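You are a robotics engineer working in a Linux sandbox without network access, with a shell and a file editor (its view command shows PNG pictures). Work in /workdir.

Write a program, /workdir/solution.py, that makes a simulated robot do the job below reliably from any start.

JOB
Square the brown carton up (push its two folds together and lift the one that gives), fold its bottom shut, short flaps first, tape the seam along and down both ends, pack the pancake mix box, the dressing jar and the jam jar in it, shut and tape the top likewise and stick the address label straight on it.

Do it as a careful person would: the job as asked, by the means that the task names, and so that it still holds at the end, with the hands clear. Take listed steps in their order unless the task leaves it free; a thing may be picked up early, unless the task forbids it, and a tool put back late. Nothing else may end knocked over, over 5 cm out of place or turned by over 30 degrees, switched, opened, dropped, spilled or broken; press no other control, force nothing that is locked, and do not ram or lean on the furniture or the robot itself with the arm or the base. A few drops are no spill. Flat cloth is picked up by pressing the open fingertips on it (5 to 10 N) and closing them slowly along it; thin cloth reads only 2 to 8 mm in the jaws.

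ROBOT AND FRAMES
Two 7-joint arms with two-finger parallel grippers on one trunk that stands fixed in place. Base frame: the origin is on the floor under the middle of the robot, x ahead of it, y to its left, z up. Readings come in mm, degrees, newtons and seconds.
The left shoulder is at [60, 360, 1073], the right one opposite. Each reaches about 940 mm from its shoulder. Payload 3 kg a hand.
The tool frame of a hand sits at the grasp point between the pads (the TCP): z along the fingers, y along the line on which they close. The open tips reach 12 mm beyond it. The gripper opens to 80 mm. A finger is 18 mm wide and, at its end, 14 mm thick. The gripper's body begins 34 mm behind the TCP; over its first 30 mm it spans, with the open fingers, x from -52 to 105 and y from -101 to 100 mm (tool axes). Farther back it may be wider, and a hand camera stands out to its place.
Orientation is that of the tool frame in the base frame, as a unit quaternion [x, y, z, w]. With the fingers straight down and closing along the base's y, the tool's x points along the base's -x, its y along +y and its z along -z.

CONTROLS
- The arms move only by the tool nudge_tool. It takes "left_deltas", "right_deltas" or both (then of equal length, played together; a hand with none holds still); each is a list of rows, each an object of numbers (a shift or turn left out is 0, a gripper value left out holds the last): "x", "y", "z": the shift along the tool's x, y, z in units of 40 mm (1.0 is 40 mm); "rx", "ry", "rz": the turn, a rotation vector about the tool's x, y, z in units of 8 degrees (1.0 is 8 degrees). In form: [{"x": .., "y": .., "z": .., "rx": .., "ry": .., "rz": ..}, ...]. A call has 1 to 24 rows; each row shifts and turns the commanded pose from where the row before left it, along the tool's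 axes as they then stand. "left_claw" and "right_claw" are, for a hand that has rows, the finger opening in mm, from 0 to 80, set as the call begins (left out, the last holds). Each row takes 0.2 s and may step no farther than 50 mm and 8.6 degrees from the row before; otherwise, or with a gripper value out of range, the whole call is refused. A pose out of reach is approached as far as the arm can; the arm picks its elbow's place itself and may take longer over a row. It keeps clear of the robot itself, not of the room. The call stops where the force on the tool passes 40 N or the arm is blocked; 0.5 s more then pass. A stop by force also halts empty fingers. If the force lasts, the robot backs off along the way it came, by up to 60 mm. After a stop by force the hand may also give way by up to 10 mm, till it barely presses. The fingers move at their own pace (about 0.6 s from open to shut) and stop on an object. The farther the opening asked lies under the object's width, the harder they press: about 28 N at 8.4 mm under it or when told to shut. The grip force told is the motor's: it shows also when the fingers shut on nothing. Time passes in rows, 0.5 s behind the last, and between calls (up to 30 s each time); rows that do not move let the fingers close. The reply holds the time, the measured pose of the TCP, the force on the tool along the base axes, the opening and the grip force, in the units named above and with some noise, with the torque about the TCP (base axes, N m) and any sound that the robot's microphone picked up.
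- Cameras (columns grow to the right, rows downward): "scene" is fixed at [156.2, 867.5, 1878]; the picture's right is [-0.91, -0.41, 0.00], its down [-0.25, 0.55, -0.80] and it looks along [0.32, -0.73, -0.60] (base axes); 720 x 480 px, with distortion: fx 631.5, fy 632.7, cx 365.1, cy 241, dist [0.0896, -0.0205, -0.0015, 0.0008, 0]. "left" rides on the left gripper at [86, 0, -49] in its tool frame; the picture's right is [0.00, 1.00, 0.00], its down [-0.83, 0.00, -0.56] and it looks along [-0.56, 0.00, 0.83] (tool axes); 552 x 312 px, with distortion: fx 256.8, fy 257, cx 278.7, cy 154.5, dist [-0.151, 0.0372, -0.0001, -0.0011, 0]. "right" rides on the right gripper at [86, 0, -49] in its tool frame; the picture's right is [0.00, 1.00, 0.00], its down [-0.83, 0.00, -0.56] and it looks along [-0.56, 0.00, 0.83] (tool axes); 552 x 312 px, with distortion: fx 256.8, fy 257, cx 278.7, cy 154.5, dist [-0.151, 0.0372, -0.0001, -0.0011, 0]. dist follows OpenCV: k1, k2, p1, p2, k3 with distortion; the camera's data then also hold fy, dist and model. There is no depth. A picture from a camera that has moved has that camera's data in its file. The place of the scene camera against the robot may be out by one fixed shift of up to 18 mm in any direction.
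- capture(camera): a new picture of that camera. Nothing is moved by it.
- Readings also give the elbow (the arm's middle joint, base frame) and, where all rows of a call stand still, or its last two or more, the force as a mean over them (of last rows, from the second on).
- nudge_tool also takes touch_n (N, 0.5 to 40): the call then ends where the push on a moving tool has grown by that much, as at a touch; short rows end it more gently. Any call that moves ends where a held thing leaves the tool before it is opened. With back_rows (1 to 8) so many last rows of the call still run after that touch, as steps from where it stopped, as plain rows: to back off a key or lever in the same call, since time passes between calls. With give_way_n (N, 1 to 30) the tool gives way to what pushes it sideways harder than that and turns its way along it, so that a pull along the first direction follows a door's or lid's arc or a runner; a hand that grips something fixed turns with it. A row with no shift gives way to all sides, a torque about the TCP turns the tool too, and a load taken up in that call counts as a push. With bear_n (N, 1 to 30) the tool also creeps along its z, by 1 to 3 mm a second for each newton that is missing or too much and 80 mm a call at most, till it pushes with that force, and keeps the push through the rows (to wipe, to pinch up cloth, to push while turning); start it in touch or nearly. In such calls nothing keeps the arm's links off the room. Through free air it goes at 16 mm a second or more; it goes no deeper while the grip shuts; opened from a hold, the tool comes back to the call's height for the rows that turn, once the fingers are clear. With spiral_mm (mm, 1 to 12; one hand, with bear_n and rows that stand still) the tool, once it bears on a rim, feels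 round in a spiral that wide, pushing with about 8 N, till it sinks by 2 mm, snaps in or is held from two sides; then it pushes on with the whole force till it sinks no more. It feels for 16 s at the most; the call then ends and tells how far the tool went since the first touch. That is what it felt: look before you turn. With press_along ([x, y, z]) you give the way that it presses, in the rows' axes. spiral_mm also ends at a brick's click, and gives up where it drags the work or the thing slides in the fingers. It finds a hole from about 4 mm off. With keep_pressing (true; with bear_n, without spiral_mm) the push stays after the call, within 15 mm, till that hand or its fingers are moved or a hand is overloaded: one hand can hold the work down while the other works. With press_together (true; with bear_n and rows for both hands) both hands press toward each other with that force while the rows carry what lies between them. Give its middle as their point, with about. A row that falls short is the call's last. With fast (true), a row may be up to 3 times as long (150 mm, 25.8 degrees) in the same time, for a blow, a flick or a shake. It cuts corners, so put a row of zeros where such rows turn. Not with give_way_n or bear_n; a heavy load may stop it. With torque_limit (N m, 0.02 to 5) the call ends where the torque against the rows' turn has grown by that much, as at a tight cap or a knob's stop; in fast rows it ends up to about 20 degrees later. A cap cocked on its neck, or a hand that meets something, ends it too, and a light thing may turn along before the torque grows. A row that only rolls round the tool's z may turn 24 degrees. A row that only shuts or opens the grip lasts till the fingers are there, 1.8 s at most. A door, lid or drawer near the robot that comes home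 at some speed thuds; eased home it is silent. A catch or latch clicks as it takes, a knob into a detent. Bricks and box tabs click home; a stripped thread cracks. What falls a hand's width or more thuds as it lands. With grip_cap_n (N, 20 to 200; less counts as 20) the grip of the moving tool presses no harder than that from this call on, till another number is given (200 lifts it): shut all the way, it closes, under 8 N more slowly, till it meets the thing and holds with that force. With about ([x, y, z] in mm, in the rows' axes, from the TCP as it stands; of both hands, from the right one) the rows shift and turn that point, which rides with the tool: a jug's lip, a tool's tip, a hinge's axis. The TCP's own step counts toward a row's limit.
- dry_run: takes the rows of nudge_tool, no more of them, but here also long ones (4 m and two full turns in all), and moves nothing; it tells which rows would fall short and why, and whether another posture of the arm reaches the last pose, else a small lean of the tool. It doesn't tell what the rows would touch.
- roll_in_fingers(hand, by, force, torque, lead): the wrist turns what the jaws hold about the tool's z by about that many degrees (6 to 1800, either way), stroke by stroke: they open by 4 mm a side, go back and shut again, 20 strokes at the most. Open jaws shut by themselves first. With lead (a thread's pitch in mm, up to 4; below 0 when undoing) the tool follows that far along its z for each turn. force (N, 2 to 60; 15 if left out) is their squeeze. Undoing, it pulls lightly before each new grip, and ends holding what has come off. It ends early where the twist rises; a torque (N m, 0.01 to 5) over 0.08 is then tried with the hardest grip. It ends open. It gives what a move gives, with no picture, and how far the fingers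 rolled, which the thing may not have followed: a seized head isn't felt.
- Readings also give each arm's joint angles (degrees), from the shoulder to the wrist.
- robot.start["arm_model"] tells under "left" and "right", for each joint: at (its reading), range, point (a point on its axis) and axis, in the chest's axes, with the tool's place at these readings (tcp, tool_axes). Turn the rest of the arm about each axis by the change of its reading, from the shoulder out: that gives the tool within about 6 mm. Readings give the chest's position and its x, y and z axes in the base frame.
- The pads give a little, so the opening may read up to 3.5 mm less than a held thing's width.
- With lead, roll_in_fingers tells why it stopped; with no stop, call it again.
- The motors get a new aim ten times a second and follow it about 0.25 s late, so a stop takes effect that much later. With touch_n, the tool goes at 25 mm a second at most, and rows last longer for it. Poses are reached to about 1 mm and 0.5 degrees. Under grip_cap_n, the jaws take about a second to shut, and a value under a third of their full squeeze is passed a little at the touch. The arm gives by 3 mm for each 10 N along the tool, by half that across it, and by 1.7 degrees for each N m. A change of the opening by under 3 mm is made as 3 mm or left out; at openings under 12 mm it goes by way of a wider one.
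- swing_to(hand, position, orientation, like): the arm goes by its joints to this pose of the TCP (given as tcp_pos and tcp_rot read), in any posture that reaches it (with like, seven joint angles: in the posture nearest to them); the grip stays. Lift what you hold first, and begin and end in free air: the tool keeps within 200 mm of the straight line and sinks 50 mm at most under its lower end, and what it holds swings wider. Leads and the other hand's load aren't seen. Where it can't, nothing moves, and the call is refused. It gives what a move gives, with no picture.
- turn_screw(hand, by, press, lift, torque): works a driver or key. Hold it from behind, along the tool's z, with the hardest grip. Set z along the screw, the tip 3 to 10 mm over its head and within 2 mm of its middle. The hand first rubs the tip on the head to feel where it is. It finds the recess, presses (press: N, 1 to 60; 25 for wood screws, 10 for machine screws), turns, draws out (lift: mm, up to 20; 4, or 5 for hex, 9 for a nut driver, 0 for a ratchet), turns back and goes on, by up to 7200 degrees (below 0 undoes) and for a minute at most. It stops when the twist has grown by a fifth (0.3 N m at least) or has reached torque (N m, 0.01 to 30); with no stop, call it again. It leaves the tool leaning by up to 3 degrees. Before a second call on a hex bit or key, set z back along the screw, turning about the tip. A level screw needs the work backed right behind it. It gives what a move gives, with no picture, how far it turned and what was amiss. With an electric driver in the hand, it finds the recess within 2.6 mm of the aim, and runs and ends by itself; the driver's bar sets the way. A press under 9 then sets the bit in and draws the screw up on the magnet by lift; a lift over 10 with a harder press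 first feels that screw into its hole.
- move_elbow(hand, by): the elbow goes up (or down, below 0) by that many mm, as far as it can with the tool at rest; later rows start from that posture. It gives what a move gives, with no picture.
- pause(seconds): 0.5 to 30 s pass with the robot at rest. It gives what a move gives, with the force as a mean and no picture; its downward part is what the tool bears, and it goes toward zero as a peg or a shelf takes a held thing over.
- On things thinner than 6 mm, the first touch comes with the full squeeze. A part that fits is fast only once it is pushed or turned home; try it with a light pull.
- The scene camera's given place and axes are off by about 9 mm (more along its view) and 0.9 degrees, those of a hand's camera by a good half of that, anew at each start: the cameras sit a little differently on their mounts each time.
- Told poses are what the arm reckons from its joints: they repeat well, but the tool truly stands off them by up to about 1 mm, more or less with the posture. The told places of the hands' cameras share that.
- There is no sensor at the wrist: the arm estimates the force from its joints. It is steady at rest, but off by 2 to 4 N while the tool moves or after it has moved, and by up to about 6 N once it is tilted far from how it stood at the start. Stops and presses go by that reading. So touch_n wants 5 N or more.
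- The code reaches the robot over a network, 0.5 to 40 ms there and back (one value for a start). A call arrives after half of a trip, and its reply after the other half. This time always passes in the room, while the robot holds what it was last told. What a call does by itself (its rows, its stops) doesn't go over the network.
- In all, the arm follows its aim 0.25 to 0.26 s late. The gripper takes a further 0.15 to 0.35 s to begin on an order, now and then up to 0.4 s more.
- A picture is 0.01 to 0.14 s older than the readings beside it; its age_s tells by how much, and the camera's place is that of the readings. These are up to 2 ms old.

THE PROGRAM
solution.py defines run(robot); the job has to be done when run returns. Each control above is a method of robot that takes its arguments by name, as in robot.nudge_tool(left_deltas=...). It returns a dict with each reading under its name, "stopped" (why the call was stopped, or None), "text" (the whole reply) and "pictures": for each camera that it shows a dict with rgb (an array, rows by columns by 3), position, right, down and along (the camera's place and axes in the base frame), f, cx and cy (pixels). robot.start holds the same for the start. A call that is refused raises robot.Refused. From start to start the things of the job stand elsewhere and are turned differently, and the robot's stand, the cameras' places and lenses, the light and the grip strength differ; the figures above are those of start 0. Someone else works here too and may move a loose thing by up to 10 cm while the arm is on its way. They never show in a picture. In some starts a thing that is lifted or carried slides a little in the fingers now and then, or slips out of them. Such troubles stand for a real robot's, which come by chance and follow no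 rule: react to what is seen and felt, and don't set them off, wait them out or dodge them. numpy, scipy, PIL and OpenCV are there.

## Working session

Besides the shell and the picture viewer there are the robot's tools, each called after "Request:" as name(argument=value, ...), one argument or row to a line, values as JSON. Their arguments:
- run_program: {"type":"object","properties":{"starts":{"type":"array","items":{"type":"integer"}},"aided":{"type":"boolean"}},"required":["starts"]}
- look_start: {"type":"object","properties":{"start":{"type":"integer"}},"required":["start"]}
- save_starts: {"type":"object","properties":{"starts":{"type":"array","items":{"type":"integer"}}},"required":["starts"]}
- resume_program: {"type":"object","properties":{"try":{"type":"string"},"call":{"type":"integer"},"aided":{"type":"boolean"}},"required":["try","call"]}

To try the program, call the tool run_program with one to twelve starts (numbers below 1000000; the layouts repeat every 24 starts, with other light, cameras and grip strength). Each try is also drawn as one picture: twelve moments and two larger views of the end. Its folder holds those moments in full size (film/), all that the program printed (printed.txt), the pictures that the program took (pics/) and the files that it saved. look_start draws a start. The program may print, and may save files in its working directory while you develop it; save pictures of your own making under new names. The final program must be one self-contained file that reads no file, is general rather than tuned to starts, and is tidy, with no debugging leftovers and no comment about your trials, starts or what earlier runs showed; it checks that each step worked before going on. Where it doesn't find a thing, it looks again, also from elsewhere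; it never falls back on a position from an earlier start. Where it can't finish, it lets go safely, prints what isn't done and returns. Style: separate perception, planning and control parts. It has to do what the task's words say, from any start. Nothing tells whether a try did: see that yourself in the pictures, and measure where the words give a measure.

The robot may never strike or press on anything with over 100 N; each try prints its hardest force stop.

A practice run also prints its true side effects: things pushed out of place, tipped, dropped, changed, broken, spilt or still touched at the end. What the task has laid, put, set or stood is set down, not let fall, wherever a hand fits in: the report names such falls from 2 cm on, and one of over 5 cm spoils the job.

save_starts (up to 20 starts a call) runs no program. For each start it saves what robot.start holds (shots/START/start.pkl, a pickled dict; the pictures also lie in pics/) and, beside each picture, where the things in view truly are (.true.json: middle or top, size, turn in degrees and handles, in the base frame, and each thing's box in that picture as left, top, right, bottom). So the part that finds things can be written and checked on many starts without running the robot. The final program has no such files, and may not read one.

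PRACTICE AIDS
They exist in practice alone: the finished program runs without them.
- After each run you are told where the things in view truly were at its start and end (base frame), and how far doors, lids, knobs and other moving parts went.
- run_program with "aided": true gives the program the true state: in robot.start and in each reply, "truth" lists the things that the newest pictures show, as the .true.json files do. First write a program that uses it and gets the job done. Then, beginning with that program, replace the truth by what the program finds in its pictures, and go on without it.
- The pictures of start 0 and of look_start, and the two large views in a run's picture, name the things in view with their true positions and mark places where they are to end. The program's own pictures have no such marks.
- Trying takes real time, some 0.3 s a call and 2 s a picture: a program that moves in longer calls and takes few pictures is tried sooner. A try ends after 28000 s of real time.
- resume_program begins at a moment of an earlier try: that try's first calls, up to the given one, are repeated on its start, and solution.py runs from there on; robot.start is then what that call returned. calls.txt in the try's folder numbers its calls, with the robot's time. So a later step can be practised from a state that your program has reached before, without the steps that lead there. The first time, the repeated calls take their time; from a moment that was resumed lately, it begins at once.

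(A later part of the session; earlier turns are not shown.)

```bash
cd /workdir && cat src/40_plans.py
```

```text
# =============================================================================================
# Planning: the paths of the steps
# =============================================================================================

SIDES = {'left': 1, 'right': -1}
LONG_WALLS = {'left': LEFT, 'right': RIGHT}


def by_hand(pairs):
    return {hand: [pair[hand] for pair in pairs] for hand in pairs[0]}


# ---- squaring the carton up

def fold_grip(floor, skew, left_push, right_push):
    """Fingertips in the notches of both folds.  The left hand leans out as the wall rises toward its camera."""
    lean = ramp(skew, (15, 30, 45, 60, 70, 90), (10, 12, 25, 38, 45, 63))
    left_height = max(CARD, 1.5 + 18 * sin(lean), 2 + 61 * sin(lean) - 56 * cos(lean))
    crease = floor.at(0, -LENGTH / 2, CARD)
    left = crease + floor.y * math.sqrt(LENGTH ** 2 - (left_height - CARD) ** 2) + Z * (left_height - CARD)
    right = crease + (Z * sin(skew) - floor.y * cos(skew)) * (WIDTH - right_push)
    return {'left': Pose.touching(left + unit(right - left) * left_push, leaning(-floor.y, lean), TIP_CAMERA_SIDE),
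            'right': Pose.touching(right, leaning(floor.y, 10), TIP_CAMERA_SIDE)}


def fold_approach(floor, skew=2):
    apart = fold_grip(floor, skew, -7, -7)
    return {hand: [pose.raised(110), pose.raised(12), pose] for hand, pose in apart.items()}


def fold_lift(start, goal, first=2):
    """The folds are pushed together and the right one is lifted, while the carton is slid to its goal."""
    pairs = []
    for skew in span(first, 90, 4):
        push = ramp(skew, (6, 15, 30, 45, 70, 78), (8, 6, 4, 3, 3, 1))
        pairs.append(fold_grip(start.toward(goal, ramp(skew, (max(20, first), 86), (0, 1))), skew, push, push))
    return by_hand(pairs + [fold_grip(goal, 90, 1, 4)])


def fold_release(floor):
    pose = fold_grip(floor, 90, 1, 4)['left']
    return [pose.moved(floor.y * 8 - Z * 3), pose.moved(floor.y * 22 - Z * 2), pose.moved(floor.y * 45 + Z * 60),
            pose.moved(floor.y * 60 + Z * 200)]


def fold_arc(floor, first, last):
    """The right fingertips alone carry their fold on, bearing on it so that the carton stays put."""
    return [fold_grip(floor, skew, 0, ramp(skew, (90, 115, 133), (4, 2.5, 1.5)) if last > first else -1)['right']
            for skew in span(first, last, 4)]


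# ---- standing it up

def flap_pinch(carton, aside, camera):
    """A level hand on the edge of the uppermost flap of the lying tube."""
    flap = carton.flap(LEFT)
    pointing = turn(Z, -20) @ -flap.z
    return Pose(flap.at(0, 0, FLAP - 11) + carton.floor().y * aside, axes(pointing, camera * np.cross(Z, pointing)))


def standing_up(carton, place):
    """The carton's poses from lying to standing on its flaps at a place."""
    floor, poses = carton.floor(), []
    swivel = wrap(place.yaw - floor.yaw + 90, 180)
    swivel += 180 if swivel < 0 else 0
    for share in np.linspace(0, 1, 13):
        tip = 90 * ramp(share, (0, 0.7), (0, 1))
        under = (WIDTH / 2 + CARD) * cos(tip) + ON_FLAPS * sin(tip)
        middle = floor.p + (place.p - floor.p) * share + Z * (under + 25)
        poses.append(Pose(middle, turn(Z, swivel * ramp(share, (0.1, 1), (0, 1))) @ turn(floor.y, tip) @ carton.pose.R))
    return poses + [poses[-1].raised(-19), poses[-1].raised(-26.5)]


def flap_slide(carton, goal, camera):
    """A hand comes down on the edge of the right flap of the standing carton, and slides the carton by it."""
    flap = carton.flap(RIGHT)
    pinch = Pose(flap.at(0, 0, FLAP - 10), axes(-flap.z, camera * flap.x))
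    return [pinch.backed(50)] + riding(pinch, [carton.pose, carton.pose.raised(1), goal.raised(1)])


# ---- folding the flaps

def short_fold(carton, wall, angle, press):
    """The shut right fingertips ride on the free edge of a short flap."""
    inward = -carton.wall(wall).y
    edge = carton.flap(wall, min(angle, 90)).at(0, CARD / 2, FLAP) + carton.pose.y * 15 - inward * 2
    sunk = press + 59 * math.tan(math.radians(max(0, angle - 90)))
    return Pose.touching(edge - Z * sunk, leaning(carton.pose.y, 28), TIP_FAR_SIDE)


def short_folding(carton, wall):
    first = carton.upper[wall]
    touch = short_fold(carton, wall, first, 0)
    fold = [short_fold(carton, wall, angle, ramp(angle, (0, 20, 45, 90), (6, 4.5, 2, 0.5)))
            for angle in span(first, 110, 5)]
    back = [short_fold(carton, wall, angle, -2) for angle in span(100, 40, 10)]
    return [touch.raised(35), touch.raised(4)], fold, back + [back[-1].raised(40)]


def short_hold(carton, angle):
    """The right fingertips on the free edges of both short flaps, and the opening with which they keep to the edges."""
    height = SHORT_HINGE + FLAP * cos(angle) + CARD / 2 * sin(angle) - 0.5
    return (Pose.touching(carton.pose.at(0, 15, height), leaning(carton.pose.y, 28), TIP_FAR_SIDE),
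            ramp(angle, (55, 65, 75, 90), (80, 68, 60, 56)))


def long_fold(carton, hand, angle, press):
    """Shut fingertips ride on the free edge of a long flap; the left ones keep clear of the holding hand."""
    along, out, back, twist = (-85, 35, 35, 18) if hand == 'left' else (36, 30, 5, 0)
    box, wall = carton.pose, LONG_WALLS[hand]
    pointing = -Z - carton.wall(wall).y * math.tan(math.radians(out)) + box.x * math.tan(math.radians(back))
    edge = carton.flap(wall, angle).at(0, CARD / 2, FLAP) + box.x * along
    return Pose.touching(edge - Z * press, axes(pointing, -box.x) @ turn(Z, twist), TIP_CAMERA_SIDE)


def long_folding(carton, hand, first, last):
    return [long_fold(carton, hand, angle, ramp(angle, (-30, 0, 20, 45, 90), (3, 4.5, 5.5, 2.5, 0)))
            for angle in span(first, last, 5)]


def seam_press(carton, depth=11):
    """The left fingertips astride the seam, at its near end."""
    lid = carton.lid()
    return Pose.touching(lid.at(-82, 0, -depth), leaning(-lid.x, -35), TIP_CAMERA_SIDE)


def side_press(carton, depth=13):
    """The left fingertips on the left flap, beside the gun's track."""
    lid = carton.lid()
    return Pose.touching(lid.at(20, 52, -depth), leaning(lid.y, -45), TIP_CAMERA_SIDE)


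# ---- turning it over

SQUEEZE = 9              # mm by which each hand is sent into its wall


def tipped(carton, site):
    """The carton after a quarter turn: from bottom up on to its far end, and from there upright."""
    if carton.stands():
        return carton.changed(pose=site @ Pose((15, 0, LENGTH / 2 + CARD), turn(Y, 90) @ turn(Z, 90 - carton.skew)))
    return Carton(site.raised(ON_BOTTOM), lower=SHUT, skew=180 - carton.skew)


def pivot(carton, aside):
    """An upright frame between the long walls, aside from their middle along the tube."""
    return Pose(carton.pose.at(0, 0, aside), axes(carton.pose.y, np.cross(carton.pose.y, Z)) @ turn(X, 90))


def wall_press(middle, side, angle, cone, press):
    """Fingertips on a long wall; the wrist points toward the robot at angle 0 and straight up at 90."""
    outward = side * middle.y
    wrist = outward * sin(cone) + (middle.z * sin(angle) - middle.x * cos(angle)) * cos(cone)
    return Pose.touching(middle.p + outward * (WIDTH / 2 + CARD - press), axes(-wrist, outward), TIP_FAR_SIDE)


def squeeze(middle, turned, press):
    """The left fingertips are a pivot; the open right ones turn the carton about it."""
    return {'left': wall_press(middle, 1, 75, 50, press), 'right': wall_press(middle, -1, 35 + turned, 45, press)}


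def quarter_turn(carton, site):
    """Both hands' paths: down beside the carton, on to its walls, round with it, off the walls, and up."""
    aside = 0 if carton.stands() else 10
    start, goal = pivot(carton, -aside), pivot(tipped(carton, site), aside)
    below, beside = start.p[2] - site.p[2], goal.p[2] - site.p[2]
    turning = [squeeze(start.raised(12), 0, SQUEEZE)]
    for turned in span(0, 90, 7.5):
        height = site.p[2] + below * cos(turned) + beside * sin(turned) + 14
        turning.append(squeeze(start.toward(goal, turned / 90).at_height(height), turned, SQUEEZE))
    return [by_hand(pairs) for pairs in (
        [squeeze(start.raised(130), 0, -25), squeeze(start, 0, -25), squeeze(start, 0, -6)],
        [squeeze(start, 0, SQUEEZE)],
        turning + [squeeze(goal.raised(5), 90, SQUEEZE), squeeze(goal.raised(-0.5), 90, SQUEEZE)],
        [squeeze(goal, 90, -15)],
        [squeeze(goal.raised(25), 90, -25), squeeze(goal.raised(190), 90, -60)])]


# ---- opening the top out for packing

def flap_push(flap, R, reach, face):
    """The fingertips' nearest edge on a flap's inner (-1) or outer (+1) face."""
    tip = min((TIP_CAMERA_SIDE, TIP_FAR_SIDE), key=lambda tip: face * (R @ tip) @ flap.y)
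    return Pose.touching(flap.at(0, face * CARD / 2, reach), R, tip)


def long_spread(carton, angle):
    lean = ramp(-angle, (0, 40, 90), (22, 20, 8))
    return {hand: flap_push(carton.flap(wall, angle), leaning(carton.wall(wall).y, -lean), 63, -1)
            for hand, wall in LONG_WALLS.items()}


def long_gather(carton, angle, lean=35):
    """The fingers lift the spread long flaps by their edges, then push on their outer faces."""
    poses = {}
    for hand, wall in LONG_WALLS.items():
        flap, R = carton.flap(wall, angle), leaning(carton.wall(wall).y, -lean)
        poses[hand] = (Pose.touching(flap.at(0, CARD / 2, FLAP), R, TIP_FAR_SIDE - 14 * Z) if angle < -lean
                       else Pose.touching(flap.at(0, CARD / 2, FLAP - 14), R, TIP_FAR_SIDE))
    return poses


# ---- taping

GUN_HOLD = Pose(GUN_GRIP, axes(-Z, -X))


def gun_pose(lid, along, height, pitch):
    """The gun with its roller's middle at this place over the seam, its handle raised by pitch."""
    forward, up = lid.x * cos(pitch) - Z * sin(pitch), lid.x * sin(pitch) + Z * cos(pitch)
    return Pose.touching(lid.at(along, 0, height), np.column_stack([forward, up, np.cross(forward, up)]), GUN_ROLLER)


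def tape_track(extra, down):
    """Stretches of (along, height, pitch) of the roller: up the far end, along the seam, down the near end.

    The roller is sent into the card, and farthest at the far end, where the gun yields most in the fingers."""
    end, (far_gap, top_gap, near_gap) = LENGTH / 2 + CARD, ROLLER_RADIUS - vec(8.5, 5, 4.5) - extra
    far = [(end + far_gap, height, 95) for height in span(-down, 0, 10)]
    far += [(end + ramp(a, (0, 90), (far_gap, top_gap)) * cos(a), top_gap * sin(a), 95 - a * 20 / 90) for a in span(15, 90, 15)]
    top = [(along, top_gap, ramp(along, (-end, end), (35, 75))) for along in span(end, -end, 12)]
    near = [(-end - near_gap * sin(a), top_gap * cos(a), 35 - a * 50 / 90) for a in span(10, 90, 10)]
    near += [(-end - near_gap, height, -15) for height in span(-8, -down, 10)]
    return far, top, near


def taping(lid, sunk=0, extra=0, down=58):
    """The hand's paths along the three stretches and for the cut, with a gun that has sunk so far out of the fingers.

    For the cut the roller backs off the near end and the handle rises, till the blade faces the wall."""
    tracks = *tape_track(extra, down), [(-135, 2 - down, pitch) for pitch in span(-15, 55, 7)]
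    return [[gun_pose(lid, *stop) @ GUN_HOLD.raised(sunk) for stop in track] for track in tracks]


# ---- labelling

LABEL_ASIDE = -36        # from the seam
LABEL_BALLS = np.array([(x, 0, z, radius) for x in (-20, 20) for z, radius in ((50, 22), (85, 36))], float)


def label_hold(frame, point, pitch, camera):
    """A hand that points along the frame's x and down by pitch, closing in the upright plane."""
    return Pose(point, axes(frame.x * cos(pitch) - Z * sin(pitch), camera * frame.y))


def label_peeling(feeder, camera):
    pinch = label_hold(feeder, feeder.outer(LABEL_END + (6, 0, 13)), 37, camera)
    lifts = ((0, 10), (8, 30), (25, 60), (45, 90), (50, 130))
    return [pinch.backed(45), pinch] + [pinch.moved(feeder.x * ahead + Z * up) for ahead, up in lifts]


def label_laying(lid, camera):
    """The hanging label's far end is set on a long flap, and the hand comes down in an arc round it."""
    end = lid.at(LABEL_LENGTH / 2, LABEL_ASIDE, 0)
    arc = [label_hold(lid, end + 106 * (Z * sin(angle) - lid.x * cos(angle)), 45, camera) for angle in span(55, 12.5, 5)]
    return [arc[0].raised(50)] + arc


def label_dab(lid, along, depth):
    return Pose.touching(lid.at(along, LABEL_ASIDE, -depth), leaning(-lid.x, 0), 12 * Z)


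# ---- taking things

def good_grasp(name, place, camera_side, lean):
    """The fingertips near the top of a good, which leaves the hand high above it."""
    height, aside = (PANCAKE_SIZE[2] - (5 if lean else 0), 0) if name == PANCAKE else (JAR_HEIGHT - 1, -lean / 5)
    return Pose(place.at(0, 0, height) + camera_side * aside, leaning(camera_side, lean))


def hub_hold(gun, azimuth, lean, short):
    """The fingertips on both sides of the gun's low knob, or pressed on its roll so far short of the knob."""
    outward = heading(azimuth)
    ahead, depth = (-short, 7) if short else (ramp(lean, (10, 20, 45), (-5, -1.5, 2)), 1)
    return Pose.touching(gun.outer(GUN_HUB) + outward * ahead - Z * depth, leaning(outward, lean), TIP_FAR_SIDE)


def flat_press(floor, depth):
    """The open fingertips on the middle of the flat carton."""
    return Pose.touching(floor.at(0, -WIDTH / 2, 12 - depth), leaning(-floor.x, 0), 12 * Z)


def riding(pose, places):
    """The poses of a hand that goes with a thing through these places; it has this pose at the first."""
    hold = places[0].inverse() @ pose
    return [place @ hold for place in places]


def load_balls(name, hold):
    """Small balls all over a thing that is held; hold is the tool's pose in the thing's frame."""
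    points = hold.inner(np.vstack([solid.surface(55) for solid in SHAPES[name]]))
    return np.column_stack([points, np.full(len(points), 4.0)])


# ---- looking

CAMERA_PLACE, CAMERA_SLANT = vec(86, 0, -49), 34
SURVEY_VIEWS = ((-60, -280, -25), (-20, -20, 5), (-80, 240, 40),              # the target on the table, and the azimuth
                (60, -330, 0), (60, 330, 55), (-120, 0, 25), (0, -200, 30), (0, 200, 15))
CALIBRATING_VIEWS = ((170, 8, 340), (85, 24, 400), (0, 0, 280), (-80, 24, 340))              # azimuth, slant, distance
OTHER_VIEWS = ((0, 0, 0), (45, 10, 0), (-45, 10, 0), (-20, 5, 30), (20, 5, 0), (0, 15, 130), (-20, 25, 60), (-80, 0, 0), (80, 0, 0))


def viewpoint(target, azimuth, slant, distance):
    """The hand's pose whose camera looks at a target along azimuth, slanting so far from straight down."""
    sight = heading(azimuth) * sin(slant) - Z * cos(slant)
    return Pose.touching(target - sight * distance, leaning(-heading(azimuth), CAMERA_SLANT - slant), CAMERA_PLACE)
```

```bash
cd /workdir && cat src/45_choices.py
```

```text
# =============================================================================================
# Planning: where to work and how to take things
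# =============================================================================================

BEST_SITE = vec(648, -215, 0)          # where both hands reach all of the carton best
FOLD_OFFSET = (-20, -110, 0)           # where the carton is squared up, from there
PARKS = {'left': Pose((400, 230, 1100), DOWN), 'right': Pose((430, -520, 1100), DOWN)}
UPRIGHT_REACH = 790                    # from the shoulder, with the fingers straight down
OUTLINES = {name: np.vstack([solid.surface(30) for solid in SHAPES[name]]) for name in (*GOODS, GUN)}
PACKING_LEANS = {PANCAKE: 15, DRESSING: -14, JAM: -14}
SHIFTING_LEANS = (0, -14, 14, -28, 28)
CARRYING_HEIGHTS = (16, JAR_HEIGHT + 14, 2 * ON_BOTTOM + FLAP + 14)
SLOTS = {PANCAKE: 0, DRESSING: 60, JAM: -60}      # along the carton


def hand_balls(poses, opening=0):
    balls = np.vstack([HAND_BALLS, finger_balls(opening)])
    return np.vstack([np.column_stack([pose.outer(balls[:, :3]), balls[:, 3]]) for pose in poses])


def ball_room(balls, solids):
    return float(clearance(balls[:, :3], solids, balls[:, 3]))


def hand_room(poses, solids, opening=0):
    return ball_room(hand_balls(poses, opening), solids)


def gap(name, place, solids):
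    return float(clearance(place.outer(OUTLINES[name]), solids))


class Planner:
    """Chooses places and grasps that suit the room and the arms."""

    def __init__(self, arms, room):
        self.arms, self.room = arms, room

    def on_table(self, points):
        """How far inside the table's edges the outermost of these points is."""
        inside = vec(TABLE_DEPTH, TABLE_WIDTH) / 2 - np.abs(self.room.places[TABLE].inner(points)[..., :2])
        return float(inside.min())

    def out_from(self, hand, point):
        return level(point - self.arms[hand].shoulder)

    def best(self, paths, *handled, hand='right', opening=0, enough=Routes.GOOD + 4):
        """The path that the arm can follow best."""
        solids, best = self.room.solids(*handled), (0, None)
        for path in paths:
            rating = self.arms[hand].best_rating(path, solids, finger_balls(opening))
            if rating > best[0]:
                best = rating, path
            if rating >= enough:
                break
        if best[1] is None:
            raise Trouble('the %s hand cannot reach there' % hand)
        return best[1]

    @staticmethod
    def slide(name, start, goal, solids):
        """The places through which a thing slides to a goal without meeting these solids, or None."""
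        least = min(10, *(gap(name, place, solids) - 2 for place in (start, goal)))
        middle, across = start.toward(goal, 0.5), np.cross(Z, unit(goal.p - start.p + 1e-6 * X))
        for bend in (0, -20, 20, -40, 40, -70, 70):
            way = between(start, middle.moved(across * bend), 4)[:-1] + between(middle.moved(across * bend), goal, 4)
            if clearance(np.vstack([place.outer(OUTLINES[name]) for place in way]), solids) >= least:
                return way
        return None

    # ---- the places of the carton

    def site(self):
        """Where the carton is to stand: as near the best place as the table allows."""
        table = self.room.places[TABLE]
        corners = block((-LENGTH / 2, LENGTH / 2), (-WIDTH / 2, WIDTH / 2), (0, 0)).corners()
        site = Pose(BEST_SITE).at_height(table.p[2])
        return site.moved(table.x * max(0, -TABLE_DEPTH / 2 - table.inner(site.outer(corners))[:, 0].min()))

    def fold_goal(self):
        site = self.site()
        goal = site @ Pose(FOLD_OFFSET)
        return goal.moved(self.room.places[TABLE].x * max(0, 10 - self.on_table(goal.outer([(-40, -105, 0), (-40, 105, 0)]))))

    def fold_room(self, floor):
        """How much room the hands have at the folds of the flat carton; below 0 it cannot be squared there."""
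        poses = fold_grip(floor, 2, -7, -7)
        fixed = self.obstacles(CARTON, *GOODS)
        return min(hand_room(poses.values(), fixed, 30) - 5,
                   830 - np.linalg.norm(self.out_from('left', poses['left'].p)),
                   self.on_table(floor.outer([(0, -LENGTH / 2, 0), (0, LENGTH / 2, 0)])) - 25,
                   25 - abs(floor.yaw))

    def fold_start(self):
        """Where to slide the flat carton so that both hands get at its folds."""
        now, goal = self.room.carton.floor(), self.fold_goal()
        fixed = self.room.solids(CARTON, TABLE, *GOODS)
        outline = now.inner(np.vstack([solid.surface(60) for solid in self.room.carton.solids()]))
        places = [Pose.upright(goal.at(ahead, aside, 0), yaw) for ahead in range(-30, 91, 15) for aside in range(50, 231, 15)
                  for yaw in np.clip(now.yaw + vec(0, -10, 10, -20), -15, 15)]
        places.sort(key=lambda place: 2 * (place.p - goal.p) @ goal.y + place.distance_to(now) + 3 * place.angle_to(now))
        least = min(5, clearance(now.outer(outline), fixed) - 1)
        for place in places:
            if self.fold_room(place) >= 12 and all(clearance(pose.outer(outline), fixed) >= least for pose in between(now, place)):
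                return place
        raise Trouble('there is no room to square the carton up')

    def working_space(self, flat=None):
        """Balls that fill what the carton and the hands sweep low over the table; flat is where the flat carton is slid."""
        site, now = self.site(), self.room.carton
        standing, upright = Carton(site.raised(ON_FLAPS)), Carton(site.raised(ON_BOTTOM))
        cartons, poses = [now] + [upright.changed(upper=(angle, 0, angle, 0)) for angle in (-100, -135)], []
        if flat is not None:
            goal = self.fold_goal()
            cartons += [Carton.lying(pose, 2) for pose in between(now.floor(), flat, 4)]
            cartons += [Carton.lying(pose, skew) for pose, skew in zip(between(flat, goal, 3), (20, 40, 65, 90))]
            cartons += [Carton(pose) for pose in standing_up(cartons[-1], site)[::2]]
            poses += fold_approach(flat)['left'] + fold_lift(flat, goal)['left'][::2] + fold_release(goal)
        if flat is not None or now.pose.p[2] > upright.pose.p[2] + 20:
            cartons += [Carton(site.moved(site.x * ahead).raised(ON_BOTTOM), lower=SHUT) for ahead in (-30, 30)]
            for stage in (standing if flat is not None else now, tipped(standing, site)):
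                poses += [pose for paths in quarter_turn(stage, site) for pose in paths['left']]
        poses += [long_spread(upright, angle)['left'] for angle in (-100, -135)]
        poses += taping(standing.lid())[0][:2]
        points = np.vstack([solid.surface(40) for carton in cartons for solid in carton.solids()])
        balls = np.vstack([hand_balls(poses, 30), np.column_stack([points, np.full(len(points), 6.0)])])
        return balls[balls[:, 2] - balls[:, 3] < site.p[2] + JAR_HEIGHT + 25]

    # ---- the goods

    def reaches(self, hand, pose, spare=0):
        """Whether a grasp is within the arm's reach, which grows as the hand leans toward its shoulder."""
        outward = self.out_from(hand, pose.p)
        return np.linalg.norm(outward) + spare < UPRIGHT_REACH + 165 * (pose.z @ unit(outward))

    def grasps(self, hand, name, place, leans, solids, spare=0):
        """The grasps of a good at a place that are within reach and clear of these solids, with so much to spare."""
        inward = bearing(-self.out_from(hand, place.p))
        sides = [place.yaw, place.yaw + 180] if name == PANCAKE else [inward + by for by in range(-180, 180, 30)]
        sides.sort(key=lambda side: abs(wrap(side - inward)))
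        for lean, side in itertools.product(leans, sides):
            grasp = good_grasp(name, place, heading(side), lean)
            if self.reaches(hand, grasp, spare) and hand_room([grasp, grasp.raised(40), grasp.raised(90)], solids, 76) > 2 + spare / 2:
                yield grasp

    def obstacles(self, *but):
        return [solid for solid in self.room.solids(*but) if not solid.support]

    def in_way(self, name, place, space, margin=6):
        return ball_room(space, [solid.placed(place) for solid in SHAPES[name]]) < margin

    def at_its_turn(self, name):
        """What will stand round a good when it is to be packed."""
        carton = self.room.carton if self.room.carton.lower == SHUT else Carton(self.site().raised(ON_BOTTOM), lower=SHUT)
        if carton.upper[LEFT] > -30:
            carton = carton.changed(upper=(-68, 0, -68, 0))
        return self.obstacles(CARTON, *GOODS[:GOODS.index(name) + 1]) + carton.solids()

    def packable(self, name, place, spare=0):
        """Whether the right hand will be able to take a good at this place as it has to for packing."""
        return any(self.grasps('right', name, place, [PACKING_LEANS[name]], self.at_its_turn(name), spare))

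    def takeable(self, name, place, spare=0):
        """Whether a hand will be able to take a good at this place in some way."""
        solids = self.at_its_turn(name)
        return any(any(self.grasps(hand, name, place, SHIFTING_LEANS, solids, spare)) for hand in HANDS)

    def spare_places(self, name):
        """Free places on the table for a good, the nearest first.  The right side is needed till the carton is upright."""
        table, now = self.room.places[TABLE], self.room.places[name]
        others = self.obstacles(name)
        spots = np.array([table.at(x, y, 0) for x in np.arange(-TABLE_DEPTH / 2, TABLE_DEPTH / 2, 15)
                          for y in np.arange(-TABLE_WIDTH / 4, TABLE_WIDTH / 2, 15)])
        spots = spots[(clearance(spots[:, None] + 8 * Z, others) > 45) & ((spots[:, 1] > BEST_SITE[1]) | (self.room.carton.lower == SHUT))]
        places = [Pose.upright(spot, now.yaw + by) for spot in spots for by in ((0, -30, 30, -60, 60, 90) if name == PANCAKE else (0,))]
        places.sort(key=lambda place: place.distance_to(now) + abs(wrap(place.yaw - now.yaw)))
        return (place for place in places if self.on_table(place.outer(OUTLINES[name])) > 10 and gap(name, place, others) > 24)

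    def shifting(self, name, *wishes):
        """The hand and path that take a good to the nearest place that meets the first wish that can be met.

        The path begins above the good, goes down to it and ends with the good set down."""
        now, solids = self.room.places[name], self.obstacles(name)
        grasps = [(hand, grasp) for lean in SHIFTING_LEANS for hand in ('right', 'left')
                  for grasp in self.grasps(hand, name, now, [lean], solids)]
        for wish in wishes if grasps else ():
            tried = []
            for place in self.spare_places(name):
                if len(tried) > 30 or any(place.distance_to(old) + place.angle_to(old) < 25 for old in tried) or not wish(place):
                    continue
                tried.append(place)
                ways = (self.slide(name, now.raised(height), place.raised(height), solids) for height in CARRYING_HEIGHTS)
                way = next(filter(None, ways), None)
                for hand, grasp in grasps if way else ():
                    path = [grasp.raised(90)] + riding(grasp, [now] + way + [place])
                    if (self.reaches(hand, path[-1]) and hand_room(path[1:] + [path[-1].raised(45)], solids, 66) > 2
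                            and hand_room(path[2:-1], self.room.carton.solids(), 66) > 8
                            and self.arms[hand].best_rating(path, self.room.solids(name), finger_balls(70)) > 4):
                        return hand, path
        raise Trouble('the %s cannot be set aside' % name)

    def clearing(self, name, space):
        """The shift that takes a good out of the working space, if possible to where it can be packed from."""
        def aside(place):
            return not self.in_way(name, place, space, 16)

        return self.shifting(name, lambda place: aside(place) and self.packable(name, place, 8),
                             lambda place: aside(place) and self.takeable(name, place, 8), aside)

    def fetching(self, name, space):
        """The shift that takes a good to where it can be packed from."""
        now = self.room.places[name]
        return self.shifting(name, lambda place: place.distance_to(now) > 20 and not self.in_way(name, place, space)
                             and self.packable(name, place, 14))

    def freeing(self, name, blocked, space):
        """The shift that takes a good away from another one, which the hands do not get at."""
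        near = [solid.placed(self.room.places[blocked]) for solid in SHAPES[blocked]]
        least = gap(name, self.room.places[name], near) + 45
        return self.shifting(name, lambda place: gap(name, place, near) > least and not self.in_way(name, place, space))

    def packing(self, name):
        """The path that puts a good in the open carton.

        The pancake box goes in the middle, where the hand's body just fits lengthwise; it passes the flaps askew."""
        box = self.room.carton.pose
        slot = box @ Pose((SLOTS[name], 0, 2 * CARD - ON_BOTTOM))
        sides = [box.y, -box.y] if name == PANCAKE else [-box.x * np.sign(SLOTS[name])]
        rim = box.at(0, 0, LONG_HINGE)[2]
        clear = rim + FLAP + 12 + (PANCAKE_SIZE[2] if name == PANCAKE else JAR_HEIGHT)

        def paths():
            lean, others = PACKING_LEANS[name], self.obstacles(name)
            for grasp in self.grasps('right', name, self.room.places[name], [lean], others):
                for side, askew in itertools.product(sides, (35, -35) if name == PANCAKE else (0,)):
                    put, entry = (good_grasp(name, slot, turn(Z, by) @ side, lean) for by in (0, askew))
                    lowering = [entry.at_height(rim + 25), put.at_height(rim + 5), put]
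                    for crossing in crossings(grasp.at_height(clear), entry.at_height(clear)):
                        yield [grasp.raised(90), grasp] + crossing + lowering
        return 'right', self.best(paths(), name, CARTON, opening=70)

    # ---- the tape gun

    def grip_room(self, gun):
        """How much room the hand has at the gun's handle; below 0 it cannot take the gun there."""
        grip = gun @ GUN_HOLD
        spare = UPRIGHT_REACH - 2 - np.linalg.norm(self.out_from('right', grip.p))
        return min(spare, hand_room([grip, grip.raised(60)], self.obstacles(GUN), 50) - 2) if spare > 0 else spare

    def gun_slide(self, goal):
        return self.slide(GUN, self.room.places[GUN], goal, self.room.solids(GUN, TABLE))

    def gun_fetching(self):
        """The gun's slide to the nearest place where its handle can be taken."""
        now, others = self.room.places[GUN], self.room.solids(GUN, TABLE)
        hub = Pose(GUN_HUB * (1, 1, 0))
        places = [(now @ hub).moved(vec(ahead, aside, 0)) @ Pose.upright((0, 0, 0), yaw) @ hub.inverse()
                  for ahead in range(-240, 1, 12) for aside in range(-36, 240, 12) for yaw in range(-60, 41, 10)]
        places.sort(key=lambda place: place.distance_to(now) + 2 * place.angle_to(now))
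        for room in (14, 8, 3):
            for place in places:
                if self.grip_room(place) >= room and gap(GUN, place, others) >= room:
                    way = self.gun_slide(place)
                    if way and any(self.gun_holds(way[-3:], 0)):
                        return way
        raise Trouble('there is no room to take the tape gun')

    def gun_holds(self, way, short):
        """The hand's paths that take the gun along a way: high above it, just above it, on it all the way, and up."""
        far = max(way, key=lambda place: np.linalg.norm(self.out_from('right', place.outer(GUN_HUB))))
        outward, fixed = bearing(self.out_from('right', far.outer(GUN_HUB))), self.obstacles(GUN)
        for lean, aside in itertools.product((22, 32, 41, 49, 10), (0, -15, 15, -30, 30, -50, 50)):
            path = riding(hub_hold(far, outward + aside, lean, short), [far] + way)[1:]
            if all(self.reaches('right', pose) for pose in path) and hand_room(path + [path[0].raised(30), path[-1].raised(30)], fixed, 50) > 4:
                yield [path[0].raised(130), path[0].raised(12)] + path + [path[-1].raised(50)]

    def gun_dragging(self, way):
        """The path that takes the gun as far along a way as one hold does, and whether that is a pinch of its knob."""
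        for short, count in itertools.product((0, 24, 34, 43), range(len(way), 1, -1)):
            length = way[0].distance_to(way[count - 1]) + way[0].angle_to(way[count - 1])
            if (count == len(way) or length > 20) and (not short or count == 2 or length < 60):
                try:
                    return self.best(self.gun_holds(way[:count], short), GUN, opening=50, enough=8), not short
                except Trouble:
                    continue
        raise Trouble('the right hand cannot slide the tape gun')
```

```bash
cd /workdir && cat src/30_arms.py src/50_body.py
```

```text
# =============================================================================================
# Planning: the arms
# =============================================================================================

TIP_CAMERA_SIDE, TIP_FAR_SIDE = vec(9, 0, 12), vec(-9, 0, 12)      # edges of the fingertips, tool frame
HAND_BALLS = np.array(                                             # x, y, z, radius in the tool frame
    [(0, y, -56, 24) for y in range(-80, 81, 20)]
    + [(0, -78, -84, 24), (0, -45, -85, 30), (0, 0, -85, 32), (0, 45, -85, 30), (0, 80, -86, 24), (-38, 0, -58, 19), (-38, 0, -72, 19),
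       (88, 0, -62, 25), (52, 0, -75, 15), (0, 0, -125, 46), (0, -55, -122, 32), (0, 55, -122, 32),
       (0, 0, -170, 48), (0, 0, -210, 54)], float)
STRAIGHT_ELBOW = 30            # the fourth joint's reading when the arm is stretched
ENOUGH_MARGIN = 22             # degrees from the joints' limits beyond which nothing is gained
ENOUGH_ROOM = 25               # mm from obstacles beyond which nothing is gained
STRIDE = 35, 9                 # mm and degrees between the poses at which a path is checked
NO_LOAD = np.zeros((0, 4))


def finger_balls(opening):
    return np.array([(0, side * (opening / 2 + out), z, radius) for side in (-1, 1)
                     for out, z, radius in ((7, 3, 9), (9, -10, 11), (13, -24, 13))], float)


class Arm:
    """The kinematics of one arm, worked out for many postures at once."""

    def __init__(self, model, chest):
        self.zero = np.array(model['at'], float)
        self.limits = np.array(model['range'], float)
        self.limits[3, 0] = STRAIGHT_ELBOW
        self.points = chest.outer(model['point'])
        self.axes = np.array([unit(chest.R @ axis) for axis in model['axis']])
        self.tool = chest @ Pose(model['tcp'], np.array(model['tool_axes'], float).T)
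        self.cross = np.array([np.cross(np.eye(3), axis) for axis in self.axes])
        self.shoulder = self.points[0]

    def chain(self, q):
        """The tool's places and orientations, and the joints' points and axes."""
        angles = np.radians(q - self.zero)[:, :, None, None]
        spins = np.eye(3) + np.sin(angles) * self.cross + (1 - np.cos(angles)) * (self.cross @ self.cross)
        R, t = np.broadcast_to(np.eye(3), (len(q), 3, 3)), np.zeros((len(q), 3))
        points, directions = np.empty((len(q), 7, 3)), np.empty((len(q), 7, 3))
        for i in range(7):
            points[:, i], directions[:, i] = R @ self.points[i] + t, R @ self.axes[i]
            R = R @ spins[:, i]
            t = points[:, i] - R @ self.points[i]
        return R @ self.tool.p + t, R @ self.tool.R, points, directions

    def nearer(self, q, pose):
        """The least joint motion toward a pose, and how far off the tool was (mm)."""
        p, R, points, directions = self.chain(q)
        Q = pose.R @ R.transpose(0, 2, 1)
        spin = np.stack([Q[:, 2, 1] - Q[:, 1, 2], Q[:, 0, 2] - Q[:, 2, 0], Q[:, 1, 0] - Q[:, 0, 1]], 1) / 2
        size = np.linalg.norm(spin, axis=1) + 1e-12
        spin *= (np.arctan2(size, (np.trace(Q, axis1=1, axis2=2) - 1) / 2) / size)[:, None]
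        error = np.hstack([(pose.p - p) / 300, spin])
        J = np.concatenate([np.cross(directions, p[:, None] - points) / 300, directions], 2)
        step = np.degrees(J @ np.linalg.solve(J.transpose(0, 2, 1) @ J + 4e-4 * np.eye(6), error[:, :, None]))[:, :, 0]
        step *= np.minimum(1, 25 / (np.abs(step).max(axis=1, keepdims=True) + 1e-9))
        return q + step, 300 * np.linalg.norm(error, axis=1)

    def postures(self, pose, count=90):
        """Different postures that reach a pose."""
        q = np.random.RandomState(0).uniform(self.limits[:, 0] * 0.85, self.limits[:, 1] * 0.85, (count, 7))
        q[:, 1], q[:, 3] = np.abs(q[:, 1]) * 0.8, 100
        for _ in range(32):
            q, off = self.nearer(q, pose)
            q = np.clip(q, self.limits[:, 0] + 4, self.limits[:, 1] - 4)
        kept = []
        for posture in q[off < 1]:
            if all(np.abs(posture - other).max() > 8 for other in kept):
                kept.append(posture)
        return np.array(kept).reshape(-1, 7)

    def follow(self, q, path, first=0):
        """The postures along a path (steps, postures, joints) and each one's least margin to the limits, from a first step on."""
        trail, lost = [q], np.zeros(len(q), bool)
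        for pose in subdivide([path], *STRIDE)[0]:
            for _ in range(3):
                q, off = self.nearer(q, pose)
            lost |= (off > 3) | (np.abs(q - trail[-1]).max(axis=1) > 35)
            trail.append(q)
            if lost.all():
                break
        trail = np.array(trail)
        return trail, np.where(lost, -99, self.margin(trail[first:]).min(axis=0))

    def margin(self, q):
        return np.minimum(q - self.limits[:, 0], self.limits[:, 1] - q).min(axis=-1)

    def balls(self, q, extra=NO_LOAD):
        """The middles and radii of balls that cover forearm, wrist, hand and what rides on the tool."""
        p, R, points, directions = self.chain(q)
        riding = np.vstack([HAND_BALLS, extra])
        elbow, wrist, across = points[:, 3], points[:, 5], directions[:, 5]
        links = [(wrist, 58), (wrist + 70 * across, 52), (wrist + (elbow - wrist) * 0.25 + 60 * across, 48),
                 ((elbow + wrist) / 2, 62), (wrist + (elbow - wrist) * 0.75, 66), (elbow, 80)]
        middles = np.concatenate([np.stack([middle for middle, _ in links], 1),
                                  p[:, None] + riding[:, :3] @ R.transpose(0, 2, 1)], 1)
        return middles, np.concatenate([[radius for _, radius in links], riding[:, 3]])

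    def sweep(self, q, path):
        """The arm's balls at each pose of a path that it follows from one posture."""
        trail = self.follow(q, path)[0][:, 0]
        return self.balls(trail[np.minimum(np.arange(len(path)), len(trail) - 1)])

    def room(self, trail, solids, extra=NO_LOAD, other=None):
        """For each posture's trail, the least distance to the solids and to the other arm's balls (still or in step)."""
        middles, radii = self.balls(trail.reshape(-1, 7), extra)
        own = len(radii) - len(extra)
        least = np.minimum(clearance(middles, [solid for solid in solids if not solid.support], radii),
                           clearance(middles[:, :own], [solid for solid in solids if solid.support], radii[:own]))
        least, middles = least.reshape(trail.shape[:2]), middles.reshape(*trail.shape[:2], -1, 3)
        for k, radius in enumerate(other[1] if other else ()):
            apart = np.linalg.norm(middles - other[0][:, None, None, k], axis=-1) - radii - radius
            least = np.minimum(least, apart.min(axis=-1))
        return least.min(axis=0)

    def rate(self, q, path, solids, extra=NO_LOAD, other=None):
        """How well each posture follows a path; at 0 it meets a limit or an obstacle."""
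        if not len(q):
            return np.zeros(0)
        trail, margin = self.follow(q, path)
        score = np.minimum(margin, ENOUGH_MARGIN)
        able = margin > 0
        if able.any():
            room = self.room(trail[:, able], solids, extra, other)
            score[able] = np.minimum(score[able], 3 + room) + np.minimum(room, ENOUGH_ROOM) / 10 + score[able] / 10
        return score

    def best_rating(self, path, solids=(), extra=NO_LOAD):
        return self.rate(self.postures(path[0]), path, solids, extra).max(initial=-99)


def tilt_and_twist(R):
    """An orientation as a tilt from straight down (rotation vector) and a twist about the fingers."""
    axis = np.cross(-Z, R[:, 2])
    size = np.linalg.norm(axis)
    tilt = axis / size * math.atan2(size, -R[2, 2]) if size > 1e-9 else np.zeros(3)
    return tilt, bearing((DOWN.T @ from_rotvec(-tilt) @ R)[:, 0])


def crossings(start, end):
    """Ways from one pose to another that keep the fingers as low as they can, twisting either way round."""
    (tilt0, twist0), (tilt1, twist1) = tilt_and_twist(start.R), tilt_and_twist(end.R)
    short = wrap(twist1 - twist0)
    for twist in (short, short - math.copysign(360, short)):
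        if abs(twist) < 320:
            count = max(3, math.ceil(abs(twist) / 30))
            yield [Pose(start.p + (end.p - start.p) * share,
                        from_rotvec(tilt0 + (tilt1 - tilt0) * share) @ DOWN @ turn(Z, twist0 + twist * share))
                   for share in np.linspace(0, 1, count + 1)]


class Routes:
    """Finds ways through free air for one arm, from where it stands."""

    HEIGHTS = (0, 960, 1040, 1120, 1200)
    GOOD = 18

    def __init__(self, arm, q, start, solids, extra, other):
        self.arm, self.q, self.start = arm, q, start
        self.solids, self.extra, self.other = solids, extra, other

    def toward(self, goal, rate):
        """Yields (poses before a swing, the swing's posture or None, poses after), the best first.

        rate tells how good the postures are in which the arm may arrive."""
        found, tried = [], set()
        for height in self.HEIGHTS:
            lifted, hover = (pose.at_height(max(height, pose.p[2])) for pose in (self.start, goal))
            if (lifted.p[2], hover.p[2]) in tried:
                continue
            tried.add((lifted.p[2], hover.p[2]))
            for crossing in self.direct(lifted, hover):
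                way = crossing + [goal]
                rating, q = self.travel(self.q, [self.start] + way)
                if rating[0] > 0:
                    rating = min(rating[0], rate(q)[0])
                    if rating >= self.GOOD:
                        yield [], None, way
                    else:
                        found.append((rating, ([], None, way)))
            if 1000 < height < 1200:
                found += self.swings(lifted, hover, goal, rate)
        found.sort(key=lambda entry: -entry[0])
        yield from (route for rating, route in found[:8] if rating > 0)

    def direct(self, lifted, hover):
        """Straight crossings, then ones that bend toward the robot, to the arm's own side or away from the robot."""
        outward = unit(level((lifted.p + hover.p) / 2 - self.arm.shoulder))
        aside = np.cross(Z, outward) * np.sign(self.arm.shoulder[1])
        for bend in (0 * Z, -110 * outward, 160 * aside, 70 * outward, 160 * aside - 110 * outward):
            for crossing in crossings(lifted, hover):
                shares = np.linspace(0, 1, len(crossing))
                yield [pose.moved(bend * sin(180 * share)) for pose, share in zip(crossing, shares)]

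    def travel(self, q, way):
        """Rates a way through free air.  Where it starts or ends near something, it may stay that near."""
        trail, margin = self.arm.follow(q, way, 1)
        if (margin <= 0).all():
            return margin, trail[-1]
        return np.minimum(np.minimum(margin + 8, 30), self.clearness(trail)), trail[-1]

    def clearness(self, trail):
        room, *ends = (self.arm.room(part, self.solids, self.extra, self.other) for part in (trail, trail[:1], trail[-1:]))
        return np.where(room >= np.maximum(np.minimum(*ends), -8) - 1, 30, room - 6)

    def escape(self):
        """The end of a short straight move that frees an arm from a tight spot; or None."""
        def room(trail):
            return self.arm.room(trail, self.solids, self.extra, self.other)[0]

        def freedom(trail):
            return min(room(trail[-1:]), 3 * self.arm.margin(trail[-1])[0], 60)
        now, goals = self.q[None], []
        for way in itertools.product((-1, 0, 1), (-1, 0, 1), (0, 1)):
            goal = self.start.moved(25 * vec(*way))
            trail, margin = self.arm.follow(self.q, between(self.start, goal, 4), 4)
            if margin[0] > 0 and room(trail) > min(room(now), 8) - 1 and freedom(trail) > freedom(now) + 4:
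                goals.append((freedom(trail), goal))
        return max(goals, key=lambda entry: entry[0])[1] if goals else None

    def swings(self, lifted, hover, goal, rate):
        rating, q = self.travel(self.q, [self.start, lifted])
        postures = self.arm.postures(hover)
        if rating[0] <= 0 or not len(postures):
            return []
        ratings, arrived = self.travel(postures, [hover, goal])
        ratings = np.minimum(ratings, rate(arrived))
        trail = q + (postures - q) * np.linspace(0, 1, 25)[:, None, None]
        ratings = np.minimum(ratings, self.clearness(trail) - 8) - np.abs(postures - q).max(axis=1) / 60
        return [(rating, ([lifted], posture, [hover, goal])) for rating, posture in zip(ratings, postures)]


# =============================================================================================
# Control: moving the arms
# =============================================================================================

class Body:
    """The robot's readings and its plain moves."""

    ROWS = 24           # in one call

    def __init__(self, robot):
        self.robot = robot
        self.reading = dict(robot.start)
        self.aim = {hand: self.pose(hand) for hand in HANDS}
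        self.sounds = []

    def ask(self, control, **arguments):
        try:
            reply = getattr(self.robot, control)(**arguments)
        except self.robot.Refused as refusal:
            raise Trouble('the robot refused: %s' % refusal) from refusal
        self.reading.update(reply)
        self.sounds += [word for line in re.findall('^heard.*', reply['text'], re.MULTILINE) for word in re.findall('rip|snap', line)]
        return reply

    def pose(self, hand):
        *axis, w = self.reading[hand + '_tcp_rot']
        size = np.linalg.norm(axis) + 1e-12
        return Pose(self.reading[hand + '_tcp_pos'], from_rotvec(np.array(axis) / size * 2 * math.atan2(size, w)))

    def force(self, hand):
        return np.array(self.reading[hand + '_contact_force'], float)

    def joints(self, hand):
        return np.array([self.reading[hand + '_joint angles']], float)

    def opening(self, hand):
        return self.reading[hand + '_width']

    @staticmethod
    def rows(start, path):
        rows = []
        for before, after in zip([start] + path, path):
            change = before.inverse() @ after
            values = np.concatenate([change.p / 40, np.degrees(to_rotvec(change.R)) / 8])
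            rows.append(dict(zip(('x', 'y', 'z', 'rx', 'ry', 'rz'), values.tolist())))
        return rows

    def move(self, paths, step=45, swivel=8, claws=None, **options):
        """Takes the hands through equally long lists of poses.  Returns whether a touch ended the move."""
        hands = list(paths)
        filled = dict(zip(hands, subdivide([[self.aim[hand]] + list(paths[hand]) for hand in hands], step, swivel)))
        openings = {hand + '_claw': float(width) for hand, width in (claws or {}).items()}
        for first in range(0, len(filled[hands[0]]), self.ROWS):
            parts = {hand: filled[hand][first:first + self.ROWS] for hand in hands}
            deltas = {hand + '_deltas': self.rows(self.aim[hand], parts[hand]) for hand in hands}
            reply = self.ask('nudge_tool', **deltas, **openings, **options)
            short = [hand for hand in hands if self.pose(hand).angle_to(parts[hand][-1]) > 8
                     or self.pose(hand).distance_to(parts[hand][-1]) > (12 if hand + ' hand out of reach' in reply['text'] else 22)]
            for hand in hands:
                self.aim[hand] = self.pose(hand) if reply['stopped'] or hand in short else parts[hand][-1]
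            if reply['stopped'] and 'touch_n' in options:
                return True
            if reply['stopped'] or short:
                raise Trouble(reply['stopped'] or 'the %s hand fell short' % short[0])
        return False

    def go(self, hand, *path, claw=None, **options):
        return self.move({hand: path}, claws=None if claw is None else {hand: claw}, **options)

    def grip(self, hand, width):
        self.ask('nudge_tool', **{hand + '_deltas': [{}], hand + '_claw': float(width)})
        return self.opening(hand)

    def picture(self, hand):
        return self.ask('capture', camera=hand)['pictures'][hand]

    def rest(self, seconds=0.5):
        self.ask('pause', seconds=seconds)

    def swing(self, hand, pose, posture):
        """Takes an arm to a posture.  Returns whether the robot would."""
        spin = to_rotvec(pose.R)
        angle = np.linalg.norm(spin) + 1e-12
        quaternion = (spin / angle * math.sin(angle / 2)).tolist() + [math.cos(angle / 2)]
        try:
            reply = self.ask('swing_to', hand=hand, position=pose.p.tolist(), orientation=quaternion, like=posture.tolist())
        except Trouble:
            return False
        self.aim[hand] = self.pose(hand)
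        if reply['stopped']:
            raise Trouble(reply['stopped'])
        return True

    def falls_short(self, hand, path):
        """Whether the robot itself expects this hand to fall short somewhere on a path."""
        rows = self.rows(self.aim[hand], list(path)[:self.ROWS])
        try:
            return 'fall short' in self.robot.dry_run(**{hand + '_deltas': rows})['text']
        except self.robot.Refused:
            return False


class Mover:
    """Brings a hand through free air to where a path begins, in a posture that can follow the path."""

    def __init__(self, body, room):
        self.body, self.room = body, room
        chest = Pose(body.reading['chest position'], np.array(body.reading['chest axes'], float).T)
        self.arms = {hand: Arm(body.reading['arm_model'][hand], chest) for hand in HANDS}
        self.loads = {hand: NO_LOAD for hand in HANDS}

    def other_arm(self, hand, spare=0):
        """The other arm's balls; the robot keeps a little farther off the thick links."""
        middles, radii = self.arms[OTHER[hand]].balls(self.body.joints(OTHER[hand]), self.carried(OTHER[hand]))
        return middles, radii + spare + 6 * (radii > 45)

    def reach(self, hand, path, handled=(), claw=None, step=45, beside=None, later=()):
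        """Goes to path[0], if need be by way of the parking place.

        The rest of the path may touch the things in handled.  It has to pass the other arm, or the balls beside.
        The poses in later come after it, once the other arm has moved."""
        if claw is not None and abs(claw - self.body.opening(hand)) > 3:
            self.body.grip(hand, claw)
        solids, beside = self.room.solids(*handled), beside or self.other_arm(hand, 0 if len(path) > 1 else 20)

        def rate(q):
            rating = self.arms[hand].rate(q, path, solids, self.carried(hand), beside) - (0 if len(path) > 1 else 8)
            return np.minimum(rating, self.arms[hand].rate(q, [*path, *later], solids, self.carried(hand))) if later else rating
        if not self.travel(hand, path[0], rate, step) or len(path) > 1 and rate(self.body.joints(hand))[0] < -3:
            feasible = rate(self.arms[hand].postures(path[0])).max(initial=0) > 0
            if not (feasible and self.park(hand, step) and self.travel(hand, path[0], rate, step)):
                raise Trouble('the %s hand finds no way there' % hand)

    def park(self, hand, step=45):
        """Takes a hand out of the way, with its arm in a plain posture."""
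        def rate(q):
            return np.maximum(40 - np.abs(q[:, [2, 4]]).max(axis=1) / 2, 1)
        for _ in range(6):
            if self.travel(hand, PARKS[hand], rate, step):
                return True
            freer = self.routes(hand).escape()
            if not freer:
                break
            self.body.go(hand, freer, step=10)
        return False

    def carried(self, hand):
        return np.vstack([self.loads[hand], finger_balls(self.body.opening(hand))])

    def routes(self, hand):
        return Routes(self.arms[hand], self.body.joints(hand), self.body.aim[hand], self.room.solids(), self.carried(hand), self.other_arm(hand))

    def travel(self, hand, goal, rate, step):
        """Takes the best route to a pose.  Returns whether there was one."""
        body = self.body
        for before, posture, after in self.routes(hand).toward(goal, rate):
            if posture is None and body.falls_short(hand, after):
                continue
            if posture is not None:
                body.go(hand, *before, step=step)
                if not body.swing(hand, after[0], posture):
                    continue
            body.go(hand, *after, step=step)
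            return True
        return False

    def reach_both(self, paths, handled, claws):
        """Brings both hands to where their paths begin, in postures that leave room for each other."""
        paths = {hand: paths[hand][:1] + filled for hand, filled in zip(paths, subdivide(list(paths.values()), *STRIDE))}
        left, right = self.arms['left'], self.arms['right']
        postures = left.postures(paths['left'][0])
        ratings = left.rate(postures, paths['left'], self.room.solids(*handled))
        if ratings.max(initial=0) <= 0:
            raise Trouble('the left hand cannot reach there')
        likely = postures[[np.argmax(ratings - np.abs(postures - self.body.joints('left')).max(axis=1) / 20)]]
        self.reach('right', paths['right'], handled, claws['right'], beside=left.sweep(likely, paths['left']))
        self.reach('left', paths['left'], handled, claws['left'], beside=right.sweep(self.body.joints('right'), paths['right']))
```

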